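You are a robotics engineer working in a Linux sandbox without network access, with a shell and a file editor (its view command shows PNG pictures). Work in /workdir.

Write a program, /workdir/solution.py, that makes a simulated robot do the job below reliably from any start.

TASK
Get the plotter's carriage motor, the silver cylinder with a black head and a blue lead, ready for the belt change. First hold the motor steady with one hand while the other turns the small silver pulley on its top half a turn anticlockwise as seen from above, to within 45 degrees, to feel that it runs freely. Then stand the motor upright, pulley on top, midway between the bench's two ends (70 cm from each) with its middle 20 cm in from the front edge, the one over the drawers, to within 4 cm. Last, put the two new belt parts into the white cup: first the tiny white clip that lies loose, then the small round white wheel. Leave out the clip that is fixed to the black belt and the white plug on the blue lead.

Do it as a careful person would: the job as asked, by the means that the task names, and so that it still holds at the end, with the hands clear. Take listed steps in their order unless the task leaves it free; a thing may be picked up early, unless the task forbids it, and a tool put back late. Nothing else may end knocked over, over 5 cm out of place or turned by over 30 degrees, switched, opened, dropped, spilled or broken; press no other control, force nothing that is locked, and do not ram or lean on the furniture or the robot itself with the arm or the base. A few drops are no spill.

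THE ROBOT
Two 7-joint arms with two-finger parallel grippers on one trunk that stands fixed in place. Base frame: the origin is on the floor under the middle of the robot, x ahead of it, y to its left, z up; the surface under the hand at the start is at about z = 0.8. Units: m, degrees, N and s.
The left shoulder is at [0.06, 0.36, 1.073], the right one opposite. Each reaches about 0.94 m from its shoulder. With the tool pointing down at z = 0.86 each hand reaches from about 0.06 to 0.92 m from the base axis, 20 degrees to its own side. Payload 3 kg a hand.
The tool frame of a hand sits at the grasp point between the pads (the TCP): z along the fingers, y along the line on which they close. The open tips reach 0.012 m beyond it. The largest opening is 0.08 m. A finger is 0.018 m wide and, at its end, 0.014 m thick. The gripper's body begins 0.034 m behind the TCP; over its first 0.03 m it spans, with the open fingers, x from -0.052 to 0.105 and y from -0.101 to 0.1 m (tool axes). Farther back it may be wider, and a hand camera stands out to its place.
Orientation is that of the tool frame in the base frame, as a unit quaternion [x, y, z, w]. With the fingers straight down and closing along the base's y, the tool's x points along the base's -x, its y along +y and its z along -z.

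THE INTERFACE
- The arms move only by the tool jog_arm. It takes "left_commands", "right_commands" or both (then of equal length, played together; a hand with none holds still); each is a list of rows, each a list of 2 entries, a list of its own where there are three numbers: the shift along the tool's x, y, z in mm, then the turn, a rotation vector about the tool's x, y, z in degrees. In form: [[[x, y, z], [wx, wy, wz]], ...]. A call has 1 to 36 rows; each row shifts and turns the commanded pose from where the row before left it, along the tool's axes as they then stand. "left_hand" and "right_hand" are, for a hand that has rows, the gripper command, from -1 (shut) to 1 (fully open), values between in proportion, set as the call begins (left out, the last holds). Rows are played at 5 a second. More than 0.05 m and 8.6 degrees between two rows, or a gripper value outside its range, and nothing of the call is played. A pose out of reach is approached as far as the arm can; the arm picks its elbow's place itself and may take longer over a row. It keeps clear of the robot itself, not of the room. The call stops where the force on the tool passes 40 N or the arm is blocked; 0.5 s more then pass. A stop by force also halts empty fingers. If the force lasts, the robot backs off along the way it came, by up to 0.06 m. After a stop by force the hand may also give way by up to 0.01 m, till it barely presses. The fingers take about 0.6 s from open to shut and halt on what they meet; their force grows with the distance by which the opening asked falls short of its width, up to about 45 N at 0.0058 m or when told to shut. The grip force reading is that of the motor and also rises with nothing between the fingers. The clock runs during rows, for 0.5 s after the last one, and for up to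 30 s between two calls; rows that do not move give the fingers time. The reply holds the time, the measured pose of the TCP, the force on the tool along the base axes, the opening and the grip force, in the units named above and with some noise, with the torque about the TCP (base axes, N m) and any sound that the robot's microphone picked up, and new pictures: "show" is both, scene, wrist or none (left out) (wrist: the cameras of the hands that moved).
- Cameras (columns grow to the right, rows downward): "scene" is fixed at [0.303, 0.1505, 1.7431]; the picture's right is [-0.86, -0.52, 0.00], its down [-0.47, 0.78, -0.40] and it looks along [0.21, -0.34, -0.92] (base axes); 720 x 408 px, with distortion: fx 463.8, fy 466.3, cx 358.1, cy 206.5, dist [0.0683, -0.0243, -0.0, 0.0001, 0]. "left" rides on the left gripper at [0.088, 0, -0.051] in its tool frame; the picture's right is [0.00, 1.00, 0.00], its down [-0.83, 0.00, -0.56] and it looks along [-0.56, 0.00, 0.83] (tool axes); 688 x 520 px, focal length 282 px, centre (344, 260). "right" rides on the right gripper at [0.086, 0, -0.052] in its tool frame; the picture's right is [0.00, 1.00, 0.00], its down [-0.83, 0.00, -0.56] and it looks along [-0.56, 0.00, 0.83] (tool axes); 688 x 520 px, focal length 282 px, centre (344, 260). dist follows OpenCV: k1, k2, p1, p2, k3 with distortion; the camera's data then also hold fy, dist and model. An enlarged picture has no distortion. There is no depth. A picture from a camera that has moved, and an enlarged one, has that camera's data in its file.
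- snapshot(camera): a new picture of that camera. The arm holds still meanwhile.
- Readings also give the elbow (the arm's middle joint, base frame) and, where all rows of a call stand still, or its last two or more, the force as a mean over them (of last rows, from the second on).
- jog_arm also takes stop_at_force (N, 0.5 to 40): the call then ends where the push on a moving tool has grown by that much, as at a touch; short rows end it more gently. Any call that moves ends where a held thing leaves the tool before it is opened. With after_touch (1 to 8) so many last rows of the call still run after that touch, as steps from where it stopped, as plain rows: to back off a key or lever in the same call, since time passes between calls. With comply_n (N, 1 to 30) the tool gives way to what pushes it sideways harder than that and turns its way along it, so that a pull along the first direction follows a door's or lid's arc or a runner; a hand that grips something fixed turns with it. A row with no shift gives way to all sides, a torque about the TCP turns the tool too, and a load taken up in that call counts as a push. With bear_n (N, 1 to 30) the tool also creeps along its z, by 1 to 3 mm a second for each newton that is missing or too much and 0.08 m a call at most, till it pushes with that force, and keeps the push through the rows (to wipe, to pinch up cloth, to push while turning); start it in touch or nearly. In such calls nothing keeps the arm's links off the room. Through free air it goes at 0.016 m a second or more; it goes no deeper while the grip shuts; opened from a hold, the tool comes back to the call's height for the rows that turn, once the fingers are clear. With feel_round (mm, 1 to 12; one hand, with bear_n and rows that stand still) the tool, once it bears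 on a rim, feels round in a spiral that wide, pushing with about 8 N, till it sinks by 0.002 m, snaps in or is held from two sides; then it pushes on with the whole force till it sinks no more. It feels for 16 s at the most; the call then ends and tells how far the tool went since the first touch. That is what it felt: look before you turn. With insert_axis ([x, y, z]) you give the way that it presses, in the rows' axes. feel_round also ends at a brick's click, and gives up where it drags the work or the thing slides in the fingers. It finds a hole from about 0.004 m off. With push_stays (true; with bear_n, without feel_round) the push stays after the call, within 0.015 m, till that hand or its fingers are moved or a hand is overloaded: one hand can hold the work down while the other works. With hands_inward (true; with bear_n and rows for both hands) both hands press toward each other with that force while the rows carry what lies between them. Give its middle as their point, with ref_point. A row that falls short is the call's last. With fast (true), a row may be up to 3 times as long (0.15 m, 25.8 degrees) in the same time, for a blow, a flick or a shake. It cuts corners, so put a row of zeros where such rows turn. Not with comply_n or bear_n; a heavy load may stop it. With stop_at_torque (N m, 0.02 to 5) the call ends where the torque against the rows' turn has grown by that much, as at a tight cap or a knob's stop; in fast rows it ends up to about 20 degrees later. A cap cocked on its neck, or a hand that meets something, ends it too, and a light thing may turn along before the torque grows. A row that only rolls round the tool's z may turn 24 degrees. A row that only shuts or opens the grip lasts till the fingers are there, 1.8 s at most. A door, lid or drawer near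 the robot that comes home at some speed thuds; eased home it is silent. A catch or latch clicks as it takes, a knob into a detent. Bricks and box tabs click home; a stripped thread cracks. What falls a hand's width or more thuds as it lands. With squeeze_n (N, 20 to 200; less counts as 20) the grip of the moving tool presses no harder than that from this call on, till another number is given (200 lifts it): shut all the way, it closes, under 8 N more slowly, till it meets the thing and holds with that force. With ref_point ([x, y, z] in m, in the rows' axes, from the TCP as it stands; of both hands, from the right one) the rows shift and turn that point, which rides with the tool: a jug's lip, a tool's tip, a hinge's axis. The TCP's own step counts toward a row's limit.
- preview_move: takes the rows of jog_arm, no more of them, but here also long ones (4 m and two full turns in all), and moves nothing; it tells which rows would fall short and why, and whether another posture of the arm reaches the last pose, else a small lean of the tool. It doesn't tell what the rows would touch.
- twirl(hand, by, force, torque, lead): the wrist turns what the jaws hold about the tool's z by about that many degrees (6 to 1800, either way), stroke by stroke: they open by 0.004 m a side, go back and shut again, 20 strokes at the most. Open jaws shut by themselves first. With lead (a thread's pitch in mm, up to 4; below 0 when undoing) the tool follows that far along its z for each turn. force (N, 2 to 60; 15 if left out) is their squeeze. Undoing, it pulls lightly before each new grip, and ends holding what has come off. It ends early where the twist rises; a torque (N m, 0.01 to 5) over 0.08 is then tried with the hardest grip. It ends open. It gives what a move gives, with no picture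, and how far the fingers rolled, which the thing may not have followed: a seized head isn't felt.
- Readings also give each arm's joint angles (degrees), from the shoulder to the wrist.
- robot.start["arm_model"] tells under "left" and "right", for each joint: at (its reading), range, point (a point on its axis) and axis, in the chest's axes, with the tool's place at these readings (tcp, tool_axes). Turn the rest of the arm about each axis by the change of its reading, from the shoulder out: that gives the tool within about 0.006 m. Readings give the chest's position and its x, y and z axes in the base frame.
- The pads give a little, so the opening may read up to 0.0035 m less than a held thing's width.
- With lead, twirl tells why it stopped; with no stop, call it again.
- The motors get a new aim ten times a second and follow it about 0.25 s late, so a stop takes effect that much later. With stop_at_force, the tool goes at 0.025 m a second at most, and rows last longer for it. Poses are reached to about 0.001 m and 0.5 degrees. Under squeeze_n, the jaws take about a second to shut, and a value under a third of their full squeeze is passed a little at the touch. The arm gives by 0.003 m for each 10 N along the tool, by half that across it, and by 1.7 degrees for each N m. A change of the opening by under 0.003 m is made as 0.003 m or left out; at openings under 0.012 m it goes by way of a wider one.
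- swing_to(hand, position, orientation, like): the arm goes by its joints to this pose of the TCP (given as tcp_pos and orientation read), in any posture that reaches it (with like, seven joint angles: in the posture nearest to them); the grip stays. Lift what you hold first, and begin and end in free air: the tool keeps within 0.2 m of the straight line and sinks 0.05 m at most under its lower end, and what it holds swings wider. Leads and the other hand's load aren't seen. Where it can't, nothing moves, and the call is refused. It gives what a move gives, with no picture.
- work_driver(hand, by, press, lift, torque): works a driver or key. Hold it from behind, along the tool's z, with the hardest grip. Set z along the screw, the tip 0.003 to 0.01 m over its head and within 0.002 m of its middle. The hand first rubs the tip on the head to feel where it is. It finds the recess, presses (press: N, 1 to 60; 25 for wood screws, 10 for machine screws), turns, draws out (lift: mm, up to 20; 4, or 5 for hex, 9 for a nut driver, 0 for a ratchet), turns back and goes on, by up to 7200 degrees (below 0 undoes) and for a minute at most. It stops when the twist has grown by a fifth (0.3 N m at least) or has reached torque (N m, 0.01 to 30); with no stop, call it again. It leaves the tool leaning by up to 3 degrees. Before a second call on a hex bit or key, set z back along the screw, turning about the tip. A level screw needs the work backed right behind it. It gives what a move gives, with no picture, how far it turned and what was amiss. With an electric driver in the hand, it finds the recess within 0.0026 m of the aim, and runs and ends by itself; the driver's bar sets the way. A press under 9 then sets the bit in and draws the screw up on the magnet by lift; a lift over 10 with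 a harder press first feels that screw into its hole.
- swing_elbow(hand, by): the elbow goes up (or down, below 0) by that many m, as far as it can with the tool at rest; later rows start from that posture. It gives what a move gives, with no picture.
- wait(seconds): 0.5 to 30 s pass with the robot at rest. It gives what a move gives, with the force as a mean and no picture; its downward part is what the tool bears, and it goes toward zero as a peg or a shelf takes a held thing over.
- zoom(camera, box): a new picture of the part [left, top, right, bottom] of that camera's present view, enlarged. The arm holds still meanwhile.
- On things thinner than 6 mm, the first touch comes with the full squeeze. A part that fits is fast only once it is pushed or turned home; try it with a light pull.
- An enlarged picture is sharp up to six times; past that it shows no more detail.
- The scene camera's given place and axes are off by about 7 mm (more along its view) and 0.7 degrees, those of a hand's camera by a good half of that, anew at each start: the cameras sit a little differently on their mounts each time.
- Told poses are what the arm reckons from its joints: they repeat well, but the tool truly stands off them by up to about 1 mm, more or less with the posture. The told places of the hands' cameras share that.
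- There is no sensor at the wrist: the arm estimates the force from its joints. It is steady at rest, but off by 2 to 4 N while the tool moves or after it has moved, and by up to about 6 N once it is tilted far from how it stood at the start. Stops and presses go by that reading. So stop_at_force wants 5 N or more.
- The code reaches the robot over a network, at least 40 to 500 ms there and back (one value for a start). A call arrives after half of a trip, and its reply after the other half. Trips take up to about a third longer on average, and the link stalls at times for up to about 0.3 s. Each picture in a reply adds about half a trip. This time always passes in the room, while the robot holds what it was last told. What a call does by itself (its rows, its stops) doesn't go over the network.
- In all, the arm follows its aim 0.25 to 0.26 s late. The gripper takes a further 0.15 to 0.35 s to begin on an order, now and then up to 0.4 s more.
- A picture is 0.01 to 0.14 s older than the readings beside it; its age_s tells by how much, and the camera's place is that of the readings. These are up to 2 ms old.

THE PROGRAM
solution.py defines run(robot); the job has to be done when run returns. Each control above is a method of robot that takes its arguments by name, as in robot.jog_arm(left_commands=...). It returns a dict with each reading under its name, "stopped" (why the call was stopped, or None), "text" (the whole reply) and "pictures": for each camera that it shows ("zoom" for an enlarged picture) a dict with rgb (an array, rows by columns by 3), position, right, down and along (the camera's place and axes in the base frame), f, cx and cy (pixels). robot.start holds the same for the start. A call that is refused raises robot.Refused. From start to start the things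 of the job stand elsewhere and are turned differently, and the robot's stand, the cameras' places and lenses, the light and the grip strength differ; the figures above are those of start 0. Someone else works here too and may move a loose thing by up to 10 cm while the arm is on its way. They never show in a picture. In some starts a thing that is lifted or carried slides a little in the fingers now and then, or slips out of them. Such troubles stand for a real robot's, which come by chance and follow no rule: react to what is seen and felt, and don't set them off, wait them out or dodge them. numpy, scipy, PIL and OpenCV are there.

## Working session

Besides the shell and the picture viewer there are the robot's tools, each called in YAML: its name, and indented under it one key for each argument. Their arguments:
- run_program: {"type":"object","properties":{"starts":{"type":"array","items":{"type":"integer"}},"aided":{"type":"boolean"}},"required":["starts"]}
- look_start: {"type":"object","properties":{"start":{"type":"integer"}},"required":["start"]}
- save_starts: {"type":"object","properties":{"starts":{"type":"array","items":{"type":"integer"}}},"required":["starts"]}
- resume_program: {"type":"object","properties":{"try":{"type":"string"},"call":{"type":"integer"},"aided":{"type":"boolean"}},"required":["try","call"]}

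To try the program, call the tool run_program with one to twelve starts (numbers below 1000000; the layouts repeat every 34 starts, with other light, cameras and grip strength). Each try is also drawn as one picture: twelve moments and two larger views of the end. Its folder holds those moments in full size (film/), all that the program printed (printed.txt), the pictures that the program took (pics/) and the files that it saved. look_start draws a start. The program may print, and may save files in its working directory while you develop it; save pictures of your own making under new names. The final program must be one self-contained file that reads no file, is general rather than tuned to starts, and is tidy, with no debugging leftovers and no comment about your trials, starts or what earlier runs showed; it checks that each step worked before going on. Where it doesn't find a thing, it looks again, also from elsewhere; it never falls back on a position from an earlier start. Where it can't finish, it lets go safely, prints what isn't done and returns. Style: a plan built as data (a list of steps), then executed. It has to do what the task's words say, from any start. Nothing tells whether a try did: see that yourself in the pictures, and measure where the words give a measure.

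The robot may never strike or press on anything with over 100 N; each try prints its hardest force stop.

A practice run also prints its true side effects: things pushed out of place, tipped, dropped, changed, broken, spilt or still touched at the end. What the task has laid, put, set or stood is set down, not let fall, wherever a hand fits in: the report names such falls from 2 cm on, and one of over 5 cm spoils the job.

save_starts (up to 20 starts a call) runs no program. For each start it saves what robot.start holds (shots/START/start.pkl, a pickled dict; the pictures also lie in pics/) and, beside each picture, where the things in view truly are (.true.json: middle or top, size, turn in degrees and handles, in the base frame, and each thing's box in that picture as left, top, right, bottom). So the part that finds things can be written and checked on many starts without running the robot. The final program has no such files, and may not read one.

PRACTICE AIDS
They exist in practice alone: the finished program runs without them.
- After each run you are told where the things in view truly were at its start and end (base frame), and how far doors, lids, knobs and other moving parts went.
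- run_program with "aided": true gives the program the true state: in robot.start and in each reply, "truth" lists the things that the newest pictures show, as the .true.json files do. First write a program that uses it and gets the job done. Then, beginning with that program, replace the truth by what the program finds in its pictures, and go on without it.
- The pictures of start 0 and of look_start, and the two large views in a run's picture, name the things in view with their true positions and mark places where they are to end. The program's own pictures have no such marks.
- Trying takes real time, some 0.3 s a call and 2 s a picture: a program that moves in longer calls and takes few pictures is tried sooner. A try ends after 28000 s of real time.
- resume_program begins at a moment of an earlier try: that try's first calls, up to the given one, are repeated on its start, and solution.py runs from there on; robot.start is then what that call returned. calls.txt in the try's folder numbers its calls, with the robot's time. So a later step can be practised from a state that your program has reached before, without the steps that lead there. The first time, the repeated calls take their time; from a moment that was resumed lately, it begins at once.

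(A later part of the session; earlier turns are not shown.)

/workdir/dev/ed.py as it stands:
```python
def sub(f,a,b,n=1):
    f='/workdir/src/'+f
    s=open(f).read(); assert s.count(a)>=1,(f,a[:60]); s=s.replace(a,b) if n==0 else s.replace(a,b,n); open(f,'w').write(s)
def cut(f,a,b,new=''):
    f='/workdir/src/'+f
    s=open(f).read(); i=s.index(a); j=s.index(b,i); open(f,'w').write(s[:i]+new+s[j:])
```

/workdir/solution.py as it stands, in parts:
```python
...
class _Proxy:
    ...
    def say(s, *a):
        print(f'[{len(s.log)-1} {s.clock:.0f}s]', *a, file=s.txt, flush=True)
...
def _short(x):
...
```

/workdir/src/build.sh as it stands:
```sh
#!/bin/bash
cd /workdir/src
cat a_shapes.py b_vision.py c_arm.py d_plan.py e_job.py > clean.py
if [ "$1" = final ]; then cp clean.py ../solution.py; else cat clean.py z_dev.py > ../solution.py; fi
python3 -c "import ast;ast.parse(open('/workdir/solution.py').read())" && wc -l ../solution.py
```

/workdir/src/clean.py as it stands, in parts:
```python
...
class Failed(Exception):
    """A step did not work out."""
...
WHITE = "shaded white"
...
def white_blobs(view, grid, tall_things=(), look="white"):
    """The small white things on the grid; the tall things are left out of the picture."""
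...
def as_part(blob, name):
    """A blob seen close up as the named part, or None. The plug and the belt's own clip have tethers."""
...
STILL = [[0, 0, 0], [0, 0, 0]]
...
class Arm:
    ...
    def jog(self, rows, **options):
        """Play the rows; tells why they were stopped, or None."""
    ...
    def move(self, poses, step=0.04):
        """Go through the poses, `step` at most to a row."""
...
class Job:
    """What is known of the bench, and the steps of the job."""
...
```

run_program:
  starts: [10,11,13,15,17,19,21,22,25,26,27,28]
  aided: true

```text
start 10: the program ran to its end; ended at 374 s after 234 calls; force stops 0; side effects: none; picture: runs/012_start10/film.png
truly, at the start (base frame, m): carriage motor middle [0.597, -0.066, 0.859], turned -90.0 degrees; motor pulley middle [0.583, -0.056, 0.92], turned to -0.0 degrees (shut 0.0, open 360.0); service bench top [0.62, -0.03, 0.8], turned -90.0 degrees; spare belt clip middle [0.486, -0.308, 0.81], turned -172.0 degrees; rinsing cup middle [0.568, -0.308, 0.828], turned 79.0 degrees; spare idler pulley middle [0.481, 0.14, 0.807], turned 112.0 degrees; volts dial middle [0.794, 0.255, 0.861], turned to 0.0 degrees (shut 0.0, open 240.0); sponge middle [0.635, 0.25, 0.816]; rear mount screw middle [0.614, -0.042, 0.908], turned -90.0 degrees; left mount screw middle [0.577, -0.034, 0.908], turned -90.0 degrees; tester power switch middle [0.789, 0.311, 0.855], turned to -12.0 degrees (shut -12.0, open 12.0); star screwdriver middle [0.434, -0.45, 0.813], turned -90.0 degrees; tension spring middle [0.636, -0.08, 0.912], turned -90.0 degrees; motor tester middle [0.815, 0.25, 0.829], turned -90.0 degrees; lid middle [0.935, 0.08, 0.943], turned -90.0 degrees; right mount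 screw middle [0.59, -0.074, 0.908], turned -90.0 degrees
truly, at the end (base frame, m): carriage motor middle [0.498, -0.031, 0.859], turned -91.0 degrees; motor pulley middle [0.484, -0.021, 0.92], turned to 175.6 degrees (shut 0.0, open 360.0); service bench top [0.62, -0.03, 0.8], turned -90.0 degrees; spare belt clip middle [0.592, -0.31, 0.815], turned 177.0 degrees; rinsing cup middle [0.568, -0.31, 0.828], turned 81.0 degrees; spare idler pulley middle [0.56, -0.317, 0.811], turned 13.0 degrees; star screwdriver middle [0.434, -0.45, 0.813], turned -90.0 degrees; foam swab middle [0.497, -0.533, 0.806], turned -90.0 degrees; cover screw middle [0.47, -0.653, 0.807], turned -135.0 degrees; cover screw middle [0.489, -0.628, 0.807], turned -130.0 degrees; steel parts dish middle [0.48, -0.65, 0.813], turned -90.0 degrees; cover screw middle [0.49, -0.669, 0.807], turned 100.0 degrees; felt oiler middle [0.578, -0.505, 0.807], turned -87.0 degrees
truly, parts that move: motor pulley turns from 0 (shut) to 360 (open) degrees: -0 at the start, -0.4 to 175.6 on the way, 175.6 at the end; volts dial turns from 0 (shut) to 240 (open) degrees: 0 at the start, 0 to 0 on the way, 0 at the end; tester power switch turns from -12 (shut) to 12 (open) degrees: -12 at the start, -12 to -12 on the way, -12 at the end; middle bench drawer slides from 0 (shut) to 330 (open) mm: 0 at the start, 0 to 0 on the way, 0 at the end
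put the clip into the cup: the clip slipped out
put the clip into the cup: the clip slipped out
put the wheel into the cup: the wheel slipped out
The job is done.
clock 374 calls 235 real 712

start 11: the program ran to its end; ended at 345 s after 211 calls; force stops 0; side effects: none; picture: runs/012_start11/film.png
truly, at the start (base frame, m): carriage motor middle [0.648, -0.016, 0.859], turned -90.0 degrees; motor pulley middle [0.633, -0.006, 0.92], turned to -0.0 degrees (shut 0.0, open 360.0); service bench top [0.67, 0.02, 0.8], turned -90.0 degrees; spare belt clip middle [0.593, -0.182, 0.81], turned 162.0 degrees; rinsing cup middle [0.754, -0.126, 0.828], turned -163.0 degrees; spare idler pulley middle [0.557, 0.166, 0.807], turned -35.0 degrees; left mount screw middle [0.627, 0.016, 0.908], turned -90.0 degrees; motor lead plug middle [0.492, 0.119, 0.806], turned 90.0 degrees; rear mount screw middle [0.664, 0.008, 0.908], turned -90.0 degrees; right mount screw middle [0.64, -0.024, 0.908], turned -90.0 degrees; motor lead middle [0.611, 0.098, 0.803]; tension spring middle [0.686, -0.029, 0.912], turned -90.0 degrees; sponge middle [0.685, 0.3, 0.816]; star screwdriver middle [0.484, -0.4, 0.813], turned -90.0 degrees; felt oiler middle [0.628, -0.455, 0.807], turned -87.0 degrees; volts dial middle [0.844, 0.305, 0.861], turned to 0.0 degrees (shut 0.0, open 240.0)
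truly, at the end (base frame, m): carriage motor middle [0.552, 0.015, 0.859], turned -90.0 degrees; motor pulley middle [0.538, 0.025, 0.92], turned to 177.0 degrees (shut 0.0, open 360.0); service bench top [0.67, 0.02, 0.8], turned -90.0 degrees; spare belt clip middle [0.771, -0.146, 0.815], turned -48.0 degrees; rinsing cup middle [0.755, -0.127, 0.828], turned -162.0 degrees; spare idler pulley middle [0.761, -0.122, 0.814], turned 20.0 degrees; cover screw middle [0.52, -0.603, 0.807], turned -135.0 degrees; steel parts dish middle [0.53, -0.6, 0.813], turned -90.0 degrees; cover screw middle [0.539, -0.578, 0.807], turned -130.0 degrees; cover screw middle [0.54, -0.619, 0.807], turned 100.0 degrees; foam swab middle [0.548, -0.483, 0.806], turned -90.0 degrees; star screwdriver middle [0.484, -0.4, 0.813], turned -90.0 degrees
truly, parts that move: motor pulley turns from 0 (shut) to 360 (open) degrees: -0 at the start, -0.7 to 177.1 on the way, 177 at the end; volts dial turns from 0 (shut) to 240 (open) degrees: 0 at the start, 0 to 0 on the way, 0 at the end; tester power switch turns from -12 (shut) to 12 (open) degrees: -12 at the start, -12 to -12 on the way, -12 at the end; middle bench drawer slides from 0 (shut) to 330 (open) mm: 0 at the start, 0 to 0 on the way, 0 at the end; right bench drawer slides from 0 (shut) to 330 (open) mm: 0 at the start, 0 to 0 on the way, 0 at the end
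put the clip into the cup: the clip slipped out
put the clip into the cup: the clip slipped out
put the wheel into the cup: the wheel slipped out
The job is done.
clock 345 calls 212 real 646

start 13: the program ran to its end; ended at 344 s after 183 calls; force stops 0; side effects: none; picture: runs/012_start13/film.png
truly, at the start (base frame, m): carriage motor middle [0.591, 0.005, 0.859], turned -88.0 degrees; motor pulley middle [0.576, 0.014, 0.92], turned to -0.0 degrees (shut 0.0, open 360.0); service bench top [0.62, -0.03, 0.8], turned -90.0 degrees; spare belt clip middle [0.579, -0.35, 0.81], turned -34.0 degrees; rinsing cup middle [0.573, -0.256, 0.828], turned -115.0 degrees; spare idler pulley middle [0.488, 0.084, 0.807], turned -47.0 degrees; left mount screw middle [0.569, 0.036, 0.908], turned -88.0 degrees; star screwdriver middle [0.434, -0.45, 0.813], turned -90.0 degrees; right mount screw middle [0.584, -0.003, 0.908], turned -88.0 degrees; rear mount screw middle [0.607, 0.029, 0.908], turned -88.0 degrees; motor lead plug middle [0.431, 0.134, 0.806], turned 92.0 degrees; felt oiler middle [0.578, -0.505, 0.807], turned -87.0 degrees; tension spring middle [0.63, -0.007, 0.912], turned -88.0 degrees; foam swab middle [0.498, -0.533, 0.806], turned -90.0 degrees; motor lead middle [0.551, 0.117, 0.803]; cover screw middle [0.489, -0.628, 0.807], turned -130.0 degrees
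truly, at the end (base frame, m): carriage motor middle [0.503, -0.032, 0.859], turned -88.0 degrees; motor pulley middle [0.488, -0.022, 0.92], turned to 175.4 degrees (shut 0.0, open 360.0); service bench top [0.62, -0.03, 0.8], turned -90.0 degrees; rinsing cup middle [0.573, -0.256, 0.828], turned -115.0 degrees; spare idler pulley middle [0.574, -0.256, 0.832], turned -109.0 degrees; star screwdriver middle [0.434, -0.45, 0.813], turned -90.0 degrees; foam swab middle [0.498, -0.533, 0.806], turned -90.0 degrees; cover screw middle [0.47, -0.653, 0.807], turned -135.0 degrees; cover screw middle [0.489, -0.628, 0.807], turned -130.0 degrees; steel parts dish middle [0.48, -0.65, 0.813], turned -90.0 degrees; cover screw middle [0.49, -0.669, 0.807], turned 100.0 degrees; felt oiler middle [0.578, -0.505, 0.807], turned -87.0 degrees
truly, parts that move: motor pulley turns from 0 (shut) to 360 (open) degrees: -0 at the start, -2.2 to 175.4 on the way, 175.4 at the end; volts dial turns from 0 (shut) to 240 (open) degrees: 0 at the start, 0 to 0 on the way, 0 at the end; tester power switch turns from -12 (shut) to 12 (open) degrees: -12 at the start, -12 to -12 on the way, -12 at the end; middle bench drawer slides from 0 (shut) to 330 (open) mm: 0 at the start, 0 to 0 on the way, 0 at the end; right bench drawer slides from 0 (shut) to 330 (open) mm: 0 at the start, 0 to 0 on the way, 0 at the end
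put the clip into the cup: the clip slipped out
put the wheel into the cup: the wheel slipped out
The job is done.
clock 344 calls 184 real 620

start 15: the program ran to its end; ended at 320 s after 190 calls; force stops 0; side effects: none; picture: runs/012_start15/film.png
truly, at the start (base frame, m): carriage motor middle [0.598, -0.066, 0.859], turned -90.0 degrees; motor pulley middle [0.583, -0.056, 0.92], turned to -0.0 degrees (shut 0.0, open 360.0); service bench top [0.62, -0.03, 0.8], turned -90.0 degrees; spare belt clip middle [0.662, -0.14, 0.81], turned 164.0 degrees; rinsing cup middle [0.435, -0.209, 0.828], turned -96.0 degrees; spare idler pulley middle [0.497, 0.215, 0.807], turned 123.0 degrees; right mount screw middle [0.59, -0.074, 0.908], turned -90.0 degrees; tension spring middle [0.636, -0.079, 0.912], turned -90.0 degrees; rear mount screw middle [0.614, -0.042, 0.908], turned -90.0 degrees; left mount screw middle [0.577, -0.034, 0.908], turned -90.0 degrees; star screwdriver middle [0.434, -0.45, 0.813], turned -90.0 degrees; felt oiler middle [0.578, -0.505, 0.807], turned -87.0 degrees; dusting brush middle [0.795, -0.221, 0.804], turned -82.0 degrees; sponge middle [0.635, 0.25, 0.816]; foam swab middle [0.498, -0.533, 0.806], turned -90.0 degrees; motor lead plug middle [0.442, 0.069, 0.806], turned 90.0 degrees
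truly, at the end (base frame, m): carriage motor middle [0.499, -0.033, 0.859], turned -90.0 degrees; motor pulley middle [0.485, -0.023, 0.92], turned to 180.3 degrees (shut 0.0, open 360.0); service bench top [0.62, -0.03, 0.8], turned -90.0 degrees; spare belt clip middle [0.451, -0.205, 0.814], turned 172.0 degrees; rinsing cup middle [0.435, -0.209, 0.828], turned -95.0 degrees; spare idler pulley middle [0.433, -0.207, 0.811], turned 91.0 degrees; star screwdriver middle [0.434, -0.45, 0.813], turned -90.0 degrees; foam swab middle [0.498, -0.533, 0.806], turned -90.0 degrees; cover screw middle [0.47, -0.653, 0.807], turned -135.0 degrees; cover screw middle [0.489, -0.628, 0.807], turned -130.0 degrees; steel parts dish middle [0.48, -0.65, 0.813], turned -90.0 degrees; cover screw middle [0.49, -0.669, 0.807], turned 100.0 degrees; felt oiler middle [0.578, -0.505, 0.807], turned -87.0 degrees
truly, parts that move: motor pulley turns from 0 (shut) to 360 (open) degrees: -0 at the start, -0.1 to 180.3 on the way, 180.3 at the end; volts dial turns from 0 (shut) to 240 (open) degrees: 0 at the start, 0 to 0 on the way, 0 at the end; tester power switch turns from -12 (shut) to 12 (open) degrees: -12 at the start, -12 to -12 on the way, -12 at the end; middle bench drawer slides from 0 (shut) to 330 (open) mm: 0 at the start, 0 to 0 on the way, 0 at the end; left bench drawer slides from 0 (shut) to 330 (open) mm: 0 at the start, 0 to 0 on the way, 0 at the end
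put the clip into the cup: the clip slipped out
put the clip into the cup: the clip slipped out
The job is done.
clock 320 calls 191 real 596

start 17: the program ran to its end; ended at 347 s after 219 calls; force stops 0; side effects: none; picture: runs/012_start17/film.png
truly, at the start (base frame, m): carriage motor middle [0.632, -0.031, 0.859], turned -120.0 degrees; motor pulley middle [0.624, -0.015, 0.92], turned to -0.0 degrees (shut 0.0, open 360.0); service bench top [0.67, -0.03, 0.8], turned -90.0 degrees; spare belt clip middle [0.492, -0.27, 0.81], turned 38.0 degrees; rinsing cup middle [0.67, -0.352, 0.828], turned -18.0 degrees; spare idler pulley middle [0.544, 0.269, 0.807], turned -168.0 degrees; left mount screw middle [0.63, 0.007, 0.908], turned -120.0 degrees; sponge middle [0.685, 0.25, 0.816]; rear mount screw middle [0.658, -0.019, 0.908], turned -120.0 degrees; volts dial middle [0.844, 0.255, 0.861], turned to 0.0 degrees (shut 0.0, open 240.0); right mount screw middle [0.621, -0.034, 0.908], turned -120.0 degrees; motor lead plug middle [0.566, 0.164, 0.806], turned 59.0 degrees; tester power switch middle [0.839, 0.311, 0.855], turned to -12.0 degrees (shut -12.0, open 12.0); tension spring middle [0.658, -0.063, 0.912], turned -120.0 degrees; motor lead middle [0.658, 0.085, 0.803]; motor tester middle [0.865, 0.25, 0.829], turned -90.0 degrees
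truly, at the end (base frame, m): carriage motor middle [0.546, -0.037, 0.859], turned -120.0 degrees; motor pulley middle [0.539, -0.021, 0.92], turned to 169.0 degrees (shut 0.0, open 360.0); service bench top [0.67, -0.03, 0.8], turned -90.0 degrees; spare belt clip middle [0.686, -0.355, 0.808], turned -12.0 degrees; rinsing cup middle [0.67, -0.352, 0.828], turned -18.0 degrees; spare idler pulley middle [0.652, -0.352, 0.811], turned 144.0 degrees; star screwdriver middle [0.484, -0.45, 0.813], turned -90.0 degrees; cover screw middle [0.52, -0.653, 0.807], turned -135.0 degrees; foam swab middle [0.547, -0.533, 0.806], turned -90.0 degrees; steel parts dish middle [0.53, -0.65, 0.813], turned -90.0 degrees; cover screw middle [0.539, -0.628, 0.807], turned -130.0 degrees; cover screw middle [0.54, -0.669, 0.807], turned 100.0 degrees; felt oiler middle [0.628, -0.505, 0.807], turned -87.0 degrees
truly, parts that move: motor pulley turns from 0 (shut) to 360 (open) degrees: -0 at the start, -4.9 to 169 on the way, 169 at the end; volts dial turns from 0 (shut) to 240 (open) degrees: 0 at the start, 0 to 0 on the way, 0 at the end; tester power switch turns from -12 (shut) to 12 (open) degrees: -12 at the start, -12 to -12 on the way, -12 at the end; middle bench drawer slides from 0 (shut) to 330 (open) mm: 0 at the start, 0 to 0 on the way, 0 at the end
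put the clip into the cup: the clip slipped out
put the wheel into the cup: the wheel is no longer where it was
put the wheel into the cup: stopped in row 8 (left hand): the held thing left the tool; the commanded pose is now the measured one
The job is done.
clock 347 calls 220 real 644

start 19: the program ran to its end; ended at 417 s after 235 calls; force stops 0; side effects: none; picture: runs/012_start19/film.png
truly, at the start (base frame, m): carriage motor middle [0.597, -0.066, 0.859], turned -90.0 degrees; motor pulley middle [0.583, -0.056, 0.92], turned to -0.0 degrees (shut 0.0, open 360.0); service bench top [0.62, -0.03, 0.8], turned -90.0 degrees; spare belt clip middle [0.446, -0.14, 0.81], turned 65.0 degrees; rinsing cup middle [0.489, -0.356, 0.828], turned 22.0 degrees; spare idler pulley middle [0.519, 0.154, 0.807], turned 44.0 degrees; left mount screw middle [0.577, -0.034, 0.908], turned -90.0 degrees; sponge middle [0.635, 0.25, 0.816]; rear mount screw middle [0.614, -0.042, 0.908], turned -90.0 degrees; motor lead plug middle [0.442, 0.069, 0.806], turned 90.0 degrees; motor lead middle [0.561, 0.048, 0.803]; right mount screw middle [0.59, -0.074, 0.908], turned -90.0 degrees; tension spring middle [0.636, -0.08, 0.912], turned -90.0 degrees; star screwdriver middle [0.434, -0.45, 0.813], turned -90.0 degrees; felt oiler middle [0.578, -0.505, 0.807], turned -87.0 degrees; volts dial middle [0.794, 0.255, 0.861], turned to 0.0 degrees (shut 0.0, open 240.0)
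truly, at the end (base frame, m): carriage motor middle [0.499, -0.038, 0.859], turned -90.0 degrees; motor pulley middle [0.484, -0.028, 0.92], turned to 178.1 degrees (shut 0.0, open 360.0); service bench top [0.62, -0.03, 0.8], turned -90.0 degrees; spare belt clip middle [0.504, -0.345, 0.808], turned -140.0 degrees; rinsing cup middle [0.49, -0.357, 0.828], turned 22.0 degrees; spare idler pulley middle [0.479, -0.366, 0.811], turned -45.0 degrees; star screwdriver middle [0.434, -0.45, 0.813], turned -90.0 degrees; foam swab middle [0.497, -0.533, 0.806], turned -90.0 degrees; cover screw middle [0.47, -0.653, 0.807], turned -135.0 degrees; cover screw middle [0.489, -0.628, 0.807], turned -130.0 degrees; steel parts dish middle [0.48, -0.65, 0.813], turned -90.0 degrees; cover screw middle [0.49, -0.669, 0.807], turned 100.0 degrees; felt oiler middle [0.578, -0.505, 0.807], turned -87.0 degrees
truly, parts that move: motor pulley turns from 0 (shut) to 360 (open) degrees: -0 at the start, -0.1 to 178.1 on the way, 178.1 at the end; volts dial turns from 0 (shut) to 240 (open) degrees: 0 at the start, 0 to 0 on the way, 0 at the end; tester power switch turns from -12 (shut) to 12 (open) degrees: -12 at the start, -12 to -12 on the way, -12 at the end; middle bench drawer slides from 0 (shut) to 330 (open) mm: 0 at the start, 0 to 0 on the way, 0 at the end; right bench drawer slides from 0 (shut) to 330 (open) mm: 0 at the start, 0 to 0 on the way, 0 at the end; left bench drawer slides from 0 (shut) to 330 (open) mm: 0 at the start, 0 to 0 on the way, 0 at the end
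put the clip into the cup: the clip slipped out
put the clip into the cup: the clip slipped out
put the wheel into the cup: the wheel slipped out
The job is done.
clock 417 calls 236 real 720

start 21: the program ran to its end; ended at 372 s after 236 calls; force stops 0; side effects: none; picture: runs/012_start21/film.png
truly, at the start (base frame, m): carriage motor middle [0.703, -0.063, 0.859], turned -95.0 degrees; motor pulley middle [0.69, -0.051, 0.92], turned to -0.0 degrees (shut 0.0, open 360.0); service bench top [0.72, -0.08, 0.8], turned -90.0 degrees; spare belt clip middle [0.674, -0.464, 0.81], turned 15.0 degrees; rinsing cup middle [0.601, -0.371, 0.828], turned -86.0 degrees; spare idler pulley middle [0.589, 0.024, 0.807], turned -175.0 degrees; star screwdriver middle [0.534, -0.5, 0.813], turned -90.0 degrees; motor lead plug middle [0.561, 0.086, 0.806], turned 84.0 degrees; left mount screw middle [0.686, -0.029, 0.908], turned -95.0 degrees; foam swab middle [0.598, -0.583, 0.806], turned -90.0 degrees; felt oiler middle [0.678, -0.555, 0.807], turned -87.0 degrees; right mount screw middle [0.695, -0.07, 0.908], turned -95.0 degrees; rear mount screw middle [0.722, -0.04, 0.908], turned -95.0 degrees; cover screw middle [0.589, -0.678, 0.807], turned -130.0 degrees; tension spring middle [0.74, -0.08, 0.912], turned -95.0 degrees; motor lead middle [0.678, 0.054, 0.803]
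truly, at the end (base frame, m): carriage motor middle [0.604, -0.09, 0.859], turned -95.0 degrees; motor pulley middle [0.591, -0.079, 0.92], turned to 175.7 degrees (shut 0.0, open 360.0); service bench top [0.72, -0.08, 0.8], turned -90.0 degrees; spare belt clip middle [0.612, -0.371, 0.808], turned -152.0 degrees; rinsing cup middle [0.596, -0.365, 0.828], turned -76.0 degrees; spare idler pulley middle [0.586, -0.35, 0.811], turned -161.0 degrees; star screwdriver middle [0.534, -0.5, 0.813], turned -90.0 degrees; foam swab middle [0.598, -0.583, 0.806], turned -90.0 degrees; cover screw middle [0.57, -0.703, 0.807], turned -135.0 degrees; cover screw middle [0.589, -0.678, 0.807], turned -130.0 degrees; steel parts dish middle [0.58, -0.7, 0.813], turned -90.0 degrees
truly, parts that move: motor pulley turns from 0 (shut) to 360 (open) degrees: -0 at the start, -0.8 to 175.7 on the way, 175.7 at the end; tester power switch turns from -12 (shut) to 12 (open) degrees: -12 at the start, -12 to -12 on the way, -12 at the end; volts dial turns from 0 (shut) to 240 (open) degrees: 0 at the start, 0 to 0 on the way, 0 at the end; middle bench drawer slides from 0 (shut) to 330 (open) mm: 0 at the start, 0 to 0 on the way, 0 at the end
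put the clip into the cup: the clip slipped out
put the clip into the cup: the clip slipped out
put the wheel into the cup: the wheel slipped out
The job is done.
clock 372 calls 237 real 695

start 22: the program ran to its end; ended at 391 s after 252 calls; force stops 0; side effects: none; picture: runs/012_start22/film.png
truly, at the start (base frame, m): carriage motor middle [0.645, 0.022, 0.859], turned -90.0 degrees; motor pulley middle [0.631, 0.032, 0.92], turned to -0.0 degrees (shut 0.0, open 360.0); service bench top [0.67, 0.02, 0.8], turned -90.0 degrees; spare belt clip middle [0.781, -0.246, 0.81], turned -137.0 degrees; rinsing cup middle [0.542, -0.241, 0.828], turned 89.0 degrees; spare idler pulley middle [0.537, 0.198, 0.807], turned -147.0 degrees; left mount screw middle [0.625, 0.055, 0.908], turned -90.0 degrees; rear mount screw middle [0.662, 0.046, 0.908], turned -90.0 degrees; right mount screw middle [0.638, 0.014, 0.908], turned -90.0 degrees; tension spring middle [0.684, 0.009, 0.912], turned -90.0 degrees; motor lead plug middle [0.491, 0.159, 0.806], turned 89.0 degrees; motor lead middle [0.61, 0.136, 0.803]; star screwdriver middle [0.484, -0.4, 0.813], turned -90.0 degrees; sponge middle [0.685, 0.3, 0.816]; felt oiler middle [0.628, -0.455, 0.807], turned -87.0 degrees; dusting brush middle [0.845, -0.171, 0.804], turned -82.0 degrees
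truly, at the end (base frame, m): carriage motor middle [0.547, 0.014, 0.859], turned -91.0 degrees; motor pulley middle [0.533, 0.024, 0.92], turned to 173.2 degrees (shut 0.0, open 360.0); service bench top [0.67, 0.02, 0.8], turned -90.0 degrees; spare belt clip middle [0.525, -0.239, 0.808], turned 71.0 degrees; rinsing cup middle [0.541, -0.242, 0.828], turned 91.0 degrees; spare idler pulley middle [0.543, -0.237, 0.815], turned 137.0 degrees; cover screw middle [0.52, -0.603, 0.807], turned -135.0 degrees; steel parts dish middle [0.53, -0.6, 0.813], turned -90.0 degrees; cover screw middle [0.539, -0.578, 0.807], turned -130.0 degrees; cover screw middle [0.54, -0.619, 0.807], turned 100.0 degrees; foam swab middle [0.548, -0.483, 0.806], turned -90.0 degrees; star screwdriver middle [0.484, -0.4, 0.813], turned -90.0 degrees
truly, parts that move: motor pulley turns from 0 (shut) to 360 (open) degrees: -0 at the start, -0.7 to 173.2 on the way, 173.2 at the end; volts dial turns from 0 (shut) to 240 (open) degrees: 0 at the start, 0 to 0 on the way, 0 at the end; tester power switch turns from -12 (shut) to 12 (open) degrees: -12 at the start, -12 to -12 on the way, -12 at the end; middle bench drawer slides from 0 (shut) to 330 (open) mm: 0 at the start, 0 to 0 on the way, 0 at the end; right bench drawer slides from 0 (shut) to 330 (open) mm: 0 at the start, 0 to 0 on the way, 0 at the end; spray bottle trigger turns from 0 (shut) to 20 (open) degrees: -0 at the start, -0 to -0 on the way, -0 at the end
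put the clip into the cup: the clip slipped out
put the clip into the cup: the clip slipped out
put the wheel into the cup: the wheel slipped out
The job is done.
clock 391 calls 253 real 713

start 25: the program ran to its end; ended at 409 s after 234 calls; force stops 0; side effects: none; picture: runs/012_start25/film.png
truly, at the start (base frame, m): carriage motor middle [0.689, -0.018, 0.859], turned -111.0 degrees; motor pulley middle [0.679, -0.004, 0.92], turned to -0.0 degrees (shut 0.0, open 360.0); service bench top [0.72, -0.03, 0.8], turned -90.0 degrees; spare belt clip middle [0.708, -0.348, 0.81], turned -163.0 degrees; rinsing cup middle [0.672, -0.254, 0.828], turned -109.0 degrees; spare idler pulley middle [0.612, 0.219, 0.807], turned 164.0 degrees; left mount screw middle [0.681, 0.019, 0.908], turned -111.0 degrees; rear mount screw middle [0.713, -0.002, 0.908], turned -111.0 degrees; right mount screw middle [0.679, -0.023, 0.908], turned -111.0 degrees; tension spring middle [0.72, -0.045, 0.912], turned -111.0 degrees; motor lead plug middle [0.593, 0.164, 0.806], turned 69.0 degrees; motor lead middle [0.696, 0.101, 0.803]; star screwdriver middle [0.534, -0.45, 0.813], turned -90.0 degrees; sponge middle [0.735, 0.25, 0.816]; felt oiler middle [0.678, -0.505, 0.807], turned -87.0 degrees; foam swab middle [0.597, -0.533, 0.806], turned -90.0 degrees
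truly, at the end (base frame, m): carriage motor middle [0.6, -0.038, 0.859], turned -111.0 degrees; motor pulley middle [0.59, -0.023, 0.92], turned to 178.6 degrees (shut 0.0, open 360.0); service bench top [0.72, -0.03, 0.8], turned -90.0 degrees; spare belt clip middle [0.663, -0.245, 0.814], turned -150.0 degrees; rinsing cup middle [0.671, -0.255, 0.828], turned -109.0 degrees; spare idler pulley middle [0.676, -0.264, 0.811], turned 110.0 degrees; star screwdriver middle [0.534, -0.45, 0.813], turned -90.0 degrees; cover screw middle [0.57, -0.653, 0.807], turned -135.0 degrees; foam swab middle [0.597, -0.533, 0.806], turned -90.0 degrees; steel parts dish middle [0.58, -0.65, 0.813], turned -90.0 degrees; cover screw middle [0.589, -0.628, 0.807], turned -130.0 degrees; cover screw middle [0.59, -0.669, 0.807], turned 100.0 degrees
truly, parts that move: motor pulley turns from 0 (shut) to 360 (open) degrees: -0 at the start, -0.4 to 178.6 on the way, 178.6 at the end; volts dial turns from 0 (shut) to 240 (open) degrees: 0 at the start, 0 to 0 on the way, 0 at the end; tester power switch turns from -12 (shut) to 12 (open) degrees: -12 at the start, -12 to -12 on the way, -12 at the end; middle bench drawer slides from 0 (shut) to 330 (open) mm: 0 at the start, 0 to 0 on the way, 0 at the end; right bench drawer slides from 0 (shut) to 330 (open) mm: 0 at the start, 0 to 0 on the way, 0 at the end
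put the clip into the cup: the clip slipped out
put the clip into the cup: the clip slipped out
put the wheel into the cup: the wheel slipped out
The job is done.
clock 409 calls 235 real 706

start 26: the program ran to its end; ended at 380 s after 219 calls; force stops 0; side effects: none; picture: runs/012_start26/film.png
truly, at the start (base frame, m): carriage motor middle [0.648, -0.066, 0.859], turned -90.0 degrees; motor pulley middle [0.633, -0.056, 0.92], turned to -0.0 degrees (shut 0.0, open 360.0); service bench top [0.67, -0.03, 0.8], turned -90.0 degrees; spare belt clip middle [0.664, -0.341, 0.81], turned -70.0 degrees; rinsing cup middle [0.551, -0.298, 0.828], turned 179.0 degrees; spare idler pulley middle [0.553, 0.14, 0.807], turned -98.0 degrees; left mount screw middle [0.627, -0.034, 0.908], turned -90.0 degrees; rear mount screw middle [0.664, -0.042, 0.908], turned -90.0 degrees; right mount screw middle [0.64, -0.074, 0.908], turned -90.0 degrees; tension spring middle [0.686, -0.079, 0.912], turned -90.0 degrees; sponge middle [0.685, 0.25, 0.816]; motor lead middle [0.611, 0.048, 0.803]; star screwdriver middle [0.484, -0.45, 0.813], turned -90.0 degrees; volts dial middle [0.844, 0.255, 0.861], turned to 0.0 degrees (shut 0.0, open 240.0); motor lead plug middle [0.492, 0.069, 0.806], turned 90.0 degrees; tester power switch middle [0.839, 0.311, 0.855], turned to -12.0 degrees (shut -12.0, open 12.0)
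truly, at the end (base frame, m): carriage motor middle [0.552, -0.036, 0.859], turned -90.0 degrees; motor pulley middle [0.538, -0.026, 0.92], turned to 168.8 degrees (shut 0.0, open 360.0); service bench top [0.67, -0.03, 0.8], turned -90.0 degrees; spare belt clip middle [0.536, -0.3, 0.808], turned -57.0 degrees; rinsing cup middle [0.553, -0.298, 0.828], turned 179.0 degrees; spare idler pulley middle [0.565, -0.299, 0.811], turned -145.0 degrees; star screwdriver middle [0.484, -0.45, 0.813], turned -90.0 degrees; cover screw middle [0.52, -0.653, 0.807], turned -135.0 degrees; foam swab middle [0.548, -0.533, 0.806], turned -90.0 degrees; steel parts dish middle [0.53, -0.65, 0.813], turned -90.0 degrees; cover screw middle [0.539, -0.628, 0.807], turned -130.0 degrees; cover screw middle [0.54, -0.669, 0.807], turned 100.0 degrees; felt oiler middle [0.628, -0.505, 0.807], turned -87.0 degrees
truly, parts that move: motor pulley turns from 0 (shut) to 360 (open) degrees: -0 at the start, -0.3 to 168.8 on the way, 168.8 at the end; volts dial turns from 0 (shut) to 240 (open) degrees: 0 at the start, 0 to 0 on the way, 0 at the end; tester power switch turns from -12 (shut) to 12 (open) degrees: -12 at the start, -12 to -12 on the way, -12 at the end; middle bench drawer slides from 0 (shut) to 330 (open) mm: 0 at the start, 0 to 0 on the way, 0 at the end; right bench drawer slides from 0 (shut) to 330 (open) mm: 0 at the start, 0 to 0 on the way, 0 at the end; left bench drawer slides from 0 (shut) to 330 (open) mm: 0 at the start, 0 to 0 on the way, 0 at the end
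put the clip into the cup: the clip slipped out
put the clip into the cup: the clip slipped out
put the wheel into the cup: stopped in row 6 (right hand): the held thing left the tool; the commanded pose is now the measured one
The job is done.
clock 380 calls 220 real 693

start 27: the program ran to its end; ended at 367 s after 233 calls; force stops 0; side effects: none; picture: runs/012_start27/film.png
truly, at the start (base frame, m): carriage motor middle [0.648, -0.066, 0.859], turned -90.0 degrees; motor pulley middle [0.633, -0.056, 0.92], turned to -0.0 degrees (shut 0.0, open 360.0); service bench top [0.67, -0.03, 0.8], turned -90.0 degrees; spare belt clip middle [0.614, -0.409, 0.81], turned -17.0 degrees; rinsing cup middle [0.541, -0.301, 0.828], turned 114.0 degrees; spare idler pulley middle [0.551, 0.076, 0.807], turned -15.0 degrees; left mount screw middle [0.627, -0.034, 0.908], turned -90.0 degrees; rear mount screw middle [0.664, -0.042, 0.908], turned -90.0 degrees; right mount screw middle [0.64, -0.074, 0.908], turned -90.0 degrees; tension spring middle [0.686, -0.079, 0.912], turned -90.0 degrees; sponge middle [0.685, 0.25, 0.816]; motor lead middle [0.61, 0.047, 0.803]; volts dial middle [0.844, 0.255, 0.861], turned to 0.0 degrees (shut 0.0, open 240.0); motor lead plug middle [0.491, 0.068, 0.806], turned 88.0 degrees; tester power switch middle [0.839, 0.311, 0.855], turned to -12.0 degrees (shut -12.0, open 12.0); motor tester middle [0.865, 0.25, 0.829], turned -90.0 degrees
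truly, at the end (base frame, m): carriage motor middle [0.547, -0.032, 0.859], turned -91.0 degrees; motor pulley middle [0.533, -0.021, 0.92], turned to 179.6 degrees (shut 0.0, open 360.0); service bench top [0.67, -0.03, 0.8], turned -90.0 degrees; spare belt clip middle [0.542, -0.311, 0.814], turned 12.0 degrees; rinsing cup middle [0.541, -0.303, 0.828], turned 115.0 degrees; spare idler pulley middle [0.532, -0.29, 0.814], turned 36.0 degrees; star screwdriver middle [0.484, -0.45, 0.813], turned -90.0 degrees; cover screw middle [0.52, -0.653, 0.807], turned -135.0 degrees; foam swab middle [0.548, -0.533, 0.806], turned -90.0 degrees; steel parts dish middle [0.53, -0.65, 0.813], turned -90.0 degrees; cover screw middle [0.539, -0.628, 0.807], turned -130.0 degrees; cover screw middle [0.54, -0.669, 0.807], turned 100.0 degrees; felt oiler middle [0.628, -0.505, 0.807], turned -87.0 degrees
truly, parts that move: motor pulley turns from 0 (shut) to 360 (open) degrees: -0 at the start, -0.1 to 179.7 on the way, 179.6 at the end; volts dial turns from 0 (shut) to 240 (open) degrees: 0 at the start, 0 to 0 on the way, 0 at the end; tester power switch turns from -12 (shut) to 12 (open) degrees: -12 at the start, -12 to -12 on the way, -12 at the end; middle bench drawer slides from 0 (shut) to 330 (open) mm: 0 at the start, 0 to 0 on the way, 0 at the end; right bench drawer slides from 0 (shut) to 330 (open) mm: 0 at the start, 0 to 0 on the way, 0 at the end
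put the clip into the cup: the clip slipped out
put the clip into the cup: the clip slipped out
put the wheel into the cup: the wheel slipped out
The job is done.
clock 366 calls 234 real 686

start 28: the program ran to its end; ended at 384 s after 214 calls; force stops 0; side effects: none; picture: runs/012_start28/film.png
truly, at the start (base frame, m): carriage motor middle [0.677, -0.079, 0.859], turned -103.0 degrees; motor pulley middle [0.665, -0.066, 0.92], turned to -0.0 degrees (shut 0.0, open 360.0); service bench top [0.72, -0.03, 0.8], turned -90.0 degrees; spare belt clip middle [0.584, -0.156, 0.81], turned 4.0 degrees; rinsing cup middle [0.744, -0.337, 0.828], turned 108.0 degrees; spare idler pulley middle [0.6, 0.284, 0.807], turned 109.0 degrees; right mount screw middle [0.668, -0.085, 0.908], turned -103.0 degrees; tension spring middle [0.711, -0.101, 0.912], turned -103.0 degrees; left mount screw middle [0.664, -0.043, 0.908], turned -103.0 degrees; rear mount screw middle [0.698, -0.059, 0.908], turned -103.0 degrees; motor lead plug middle [0.557, 0.088, 0.806], turned 77.0 degrees; star screwdriver middle [0.534, -0.45, 0.813], turned -90.0 degrees; sponge middle [0.735, 0.25, 0.816]; motor lead middle [0.668, 0.04, 0.803]; felt oiler middle [0.678, -0.505, 0.807], turned -87.0 degrees; volts dial middle [0.894, 0.255, 0.861], turned to 0.0 degrees (shut 0.0, open 240.0)
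truly, at the end (base frame, m): carriage motor middle [0.601, -0.04, 0.859], turned -106.0 degrees; motor pulley middle [0.59, -0.026, 0.92], turned to 178.5 degrees (shut 0.0, open 360.0); service bench top [0.72, -0.03, 0.8], turned -90.0 degrees; spare belt clip middle [0.744, -0.32, 0.814], turned -26.0 degrees; rinsing cup middle [0.746, -0.336, 0.828], turned 107.0 degrees; spare idler pulley middle [0.748, -0.348, 0.811], turned 109.0 degrees; star screwdriver middle [0.534, -0.45, 0.813], turned -90.0 degrees; cover screw middle [0.57, -0.653, 0.807], turned -135.0 degrees; foam swab middle [0.598, -0.533, 0.806], turned -90.0 degrees; steel parts dish middle [0.58, -0.65, 0.813], turned -90.0 degrees; cover screw middle [0.589, -0.628, 0.807], turned -130.0 degrees; cover screw middle [0.59, -0.669, 0.807], turned 100.0 degrees
truly, parts that move: motor pulley turns from 0 (shut) to 360 (open) degrees: -0 at the start, -1.5 to 178.6 on the way, 178.5 at the end; volts dial turns from 0 (shut) to 240 (open) degrees: 0 at the start, 0 to 0 on the way, 0 at the end; tester power switch turns from -12 (shut) to 12 (open) degrees: -12 at the start, -12 to -12 on the way, -12 at the end; middle bench drawer slides from 0 (shut) to 330 (open) mm: 0 at the start, 0 to 0 on the way, 0 at the end
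put the clip into the cup: the clip slipped out
put the clip into the cup: the clip slipped out
put the wheel into the cup: the wheel slipped out
The job is done.
clock 384 calls 215 real 666
```

```bash
cd /workdir/dev && PYTHONPATH=. python3 -c "
from ed import *
sub('e_job.py','''                parts = [as_part(blob, name) for look in (\"white\", WHITE) for blob in white_blobs(close, grid, tall, look)]
''','''                blobs = white_blobs(close, grid, tall) + white_blobs(close, grid, tall, WHITE)
                parts = [as_part(blob, name) for blob in blobs]
''')
" && cat > x4.py <<'EOF'

# experiment: motor slip, forced relay
_carry = Job.carry; _todo = {'motor', 'aside', 'left'}
def _slip_carry(job, arm, way):
    name = job.loads[arm].name
    if name == 'motor' and name in _todo:
        _todo.discard(name)
        k = len(way) // 2; arm.move(way[:k], step=0.02)
        arm.jog([STILL] * 3, **{arm.side + '_hand': 0.5})
        job.robot.say('INJECTED', name, k, len(way), _short(arm.pose))
        raise Failed('injected motor slip')
    _carry(job, arm, way)
Job.carry = _slip_carry
_ctc = Job.carry_to_cup
def _no_cup(job, arm):
    if 'aside' in _todo:
        _todo.discard('aside'); job.robot.say('INJECTED aside'); return None
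    return _ctc(job, arm)
Job.carry_to_cup = _no_cup
_go = grasp_options; _pick = Job.pick
def _left_pick(job, name, part, around):
    global grasp_options
    if name == 'wheel' and 'left' in _todo:
        _todo.discard('left'); grasp_options = lambda arm, *a: _go(arm, *a) if arm.side == 'left' else []
    try: return _pick(job, name, part, around)
    finally: grasp_options = _go
Job.pick = _left_pick
EOF
cd ../src && ./build.sh && cat ../dev/x4.py >> ../solution.py; awk 'length>120' clean.py; grep -l set_aside ../runs/01*/log.txt
```

```text
1482 ../solution.py
../runs/011_start45/log.txt
../runs/011_start51/log.txt
../runs/012_start17/log.txt
../runs/012_start26/log.txt
```

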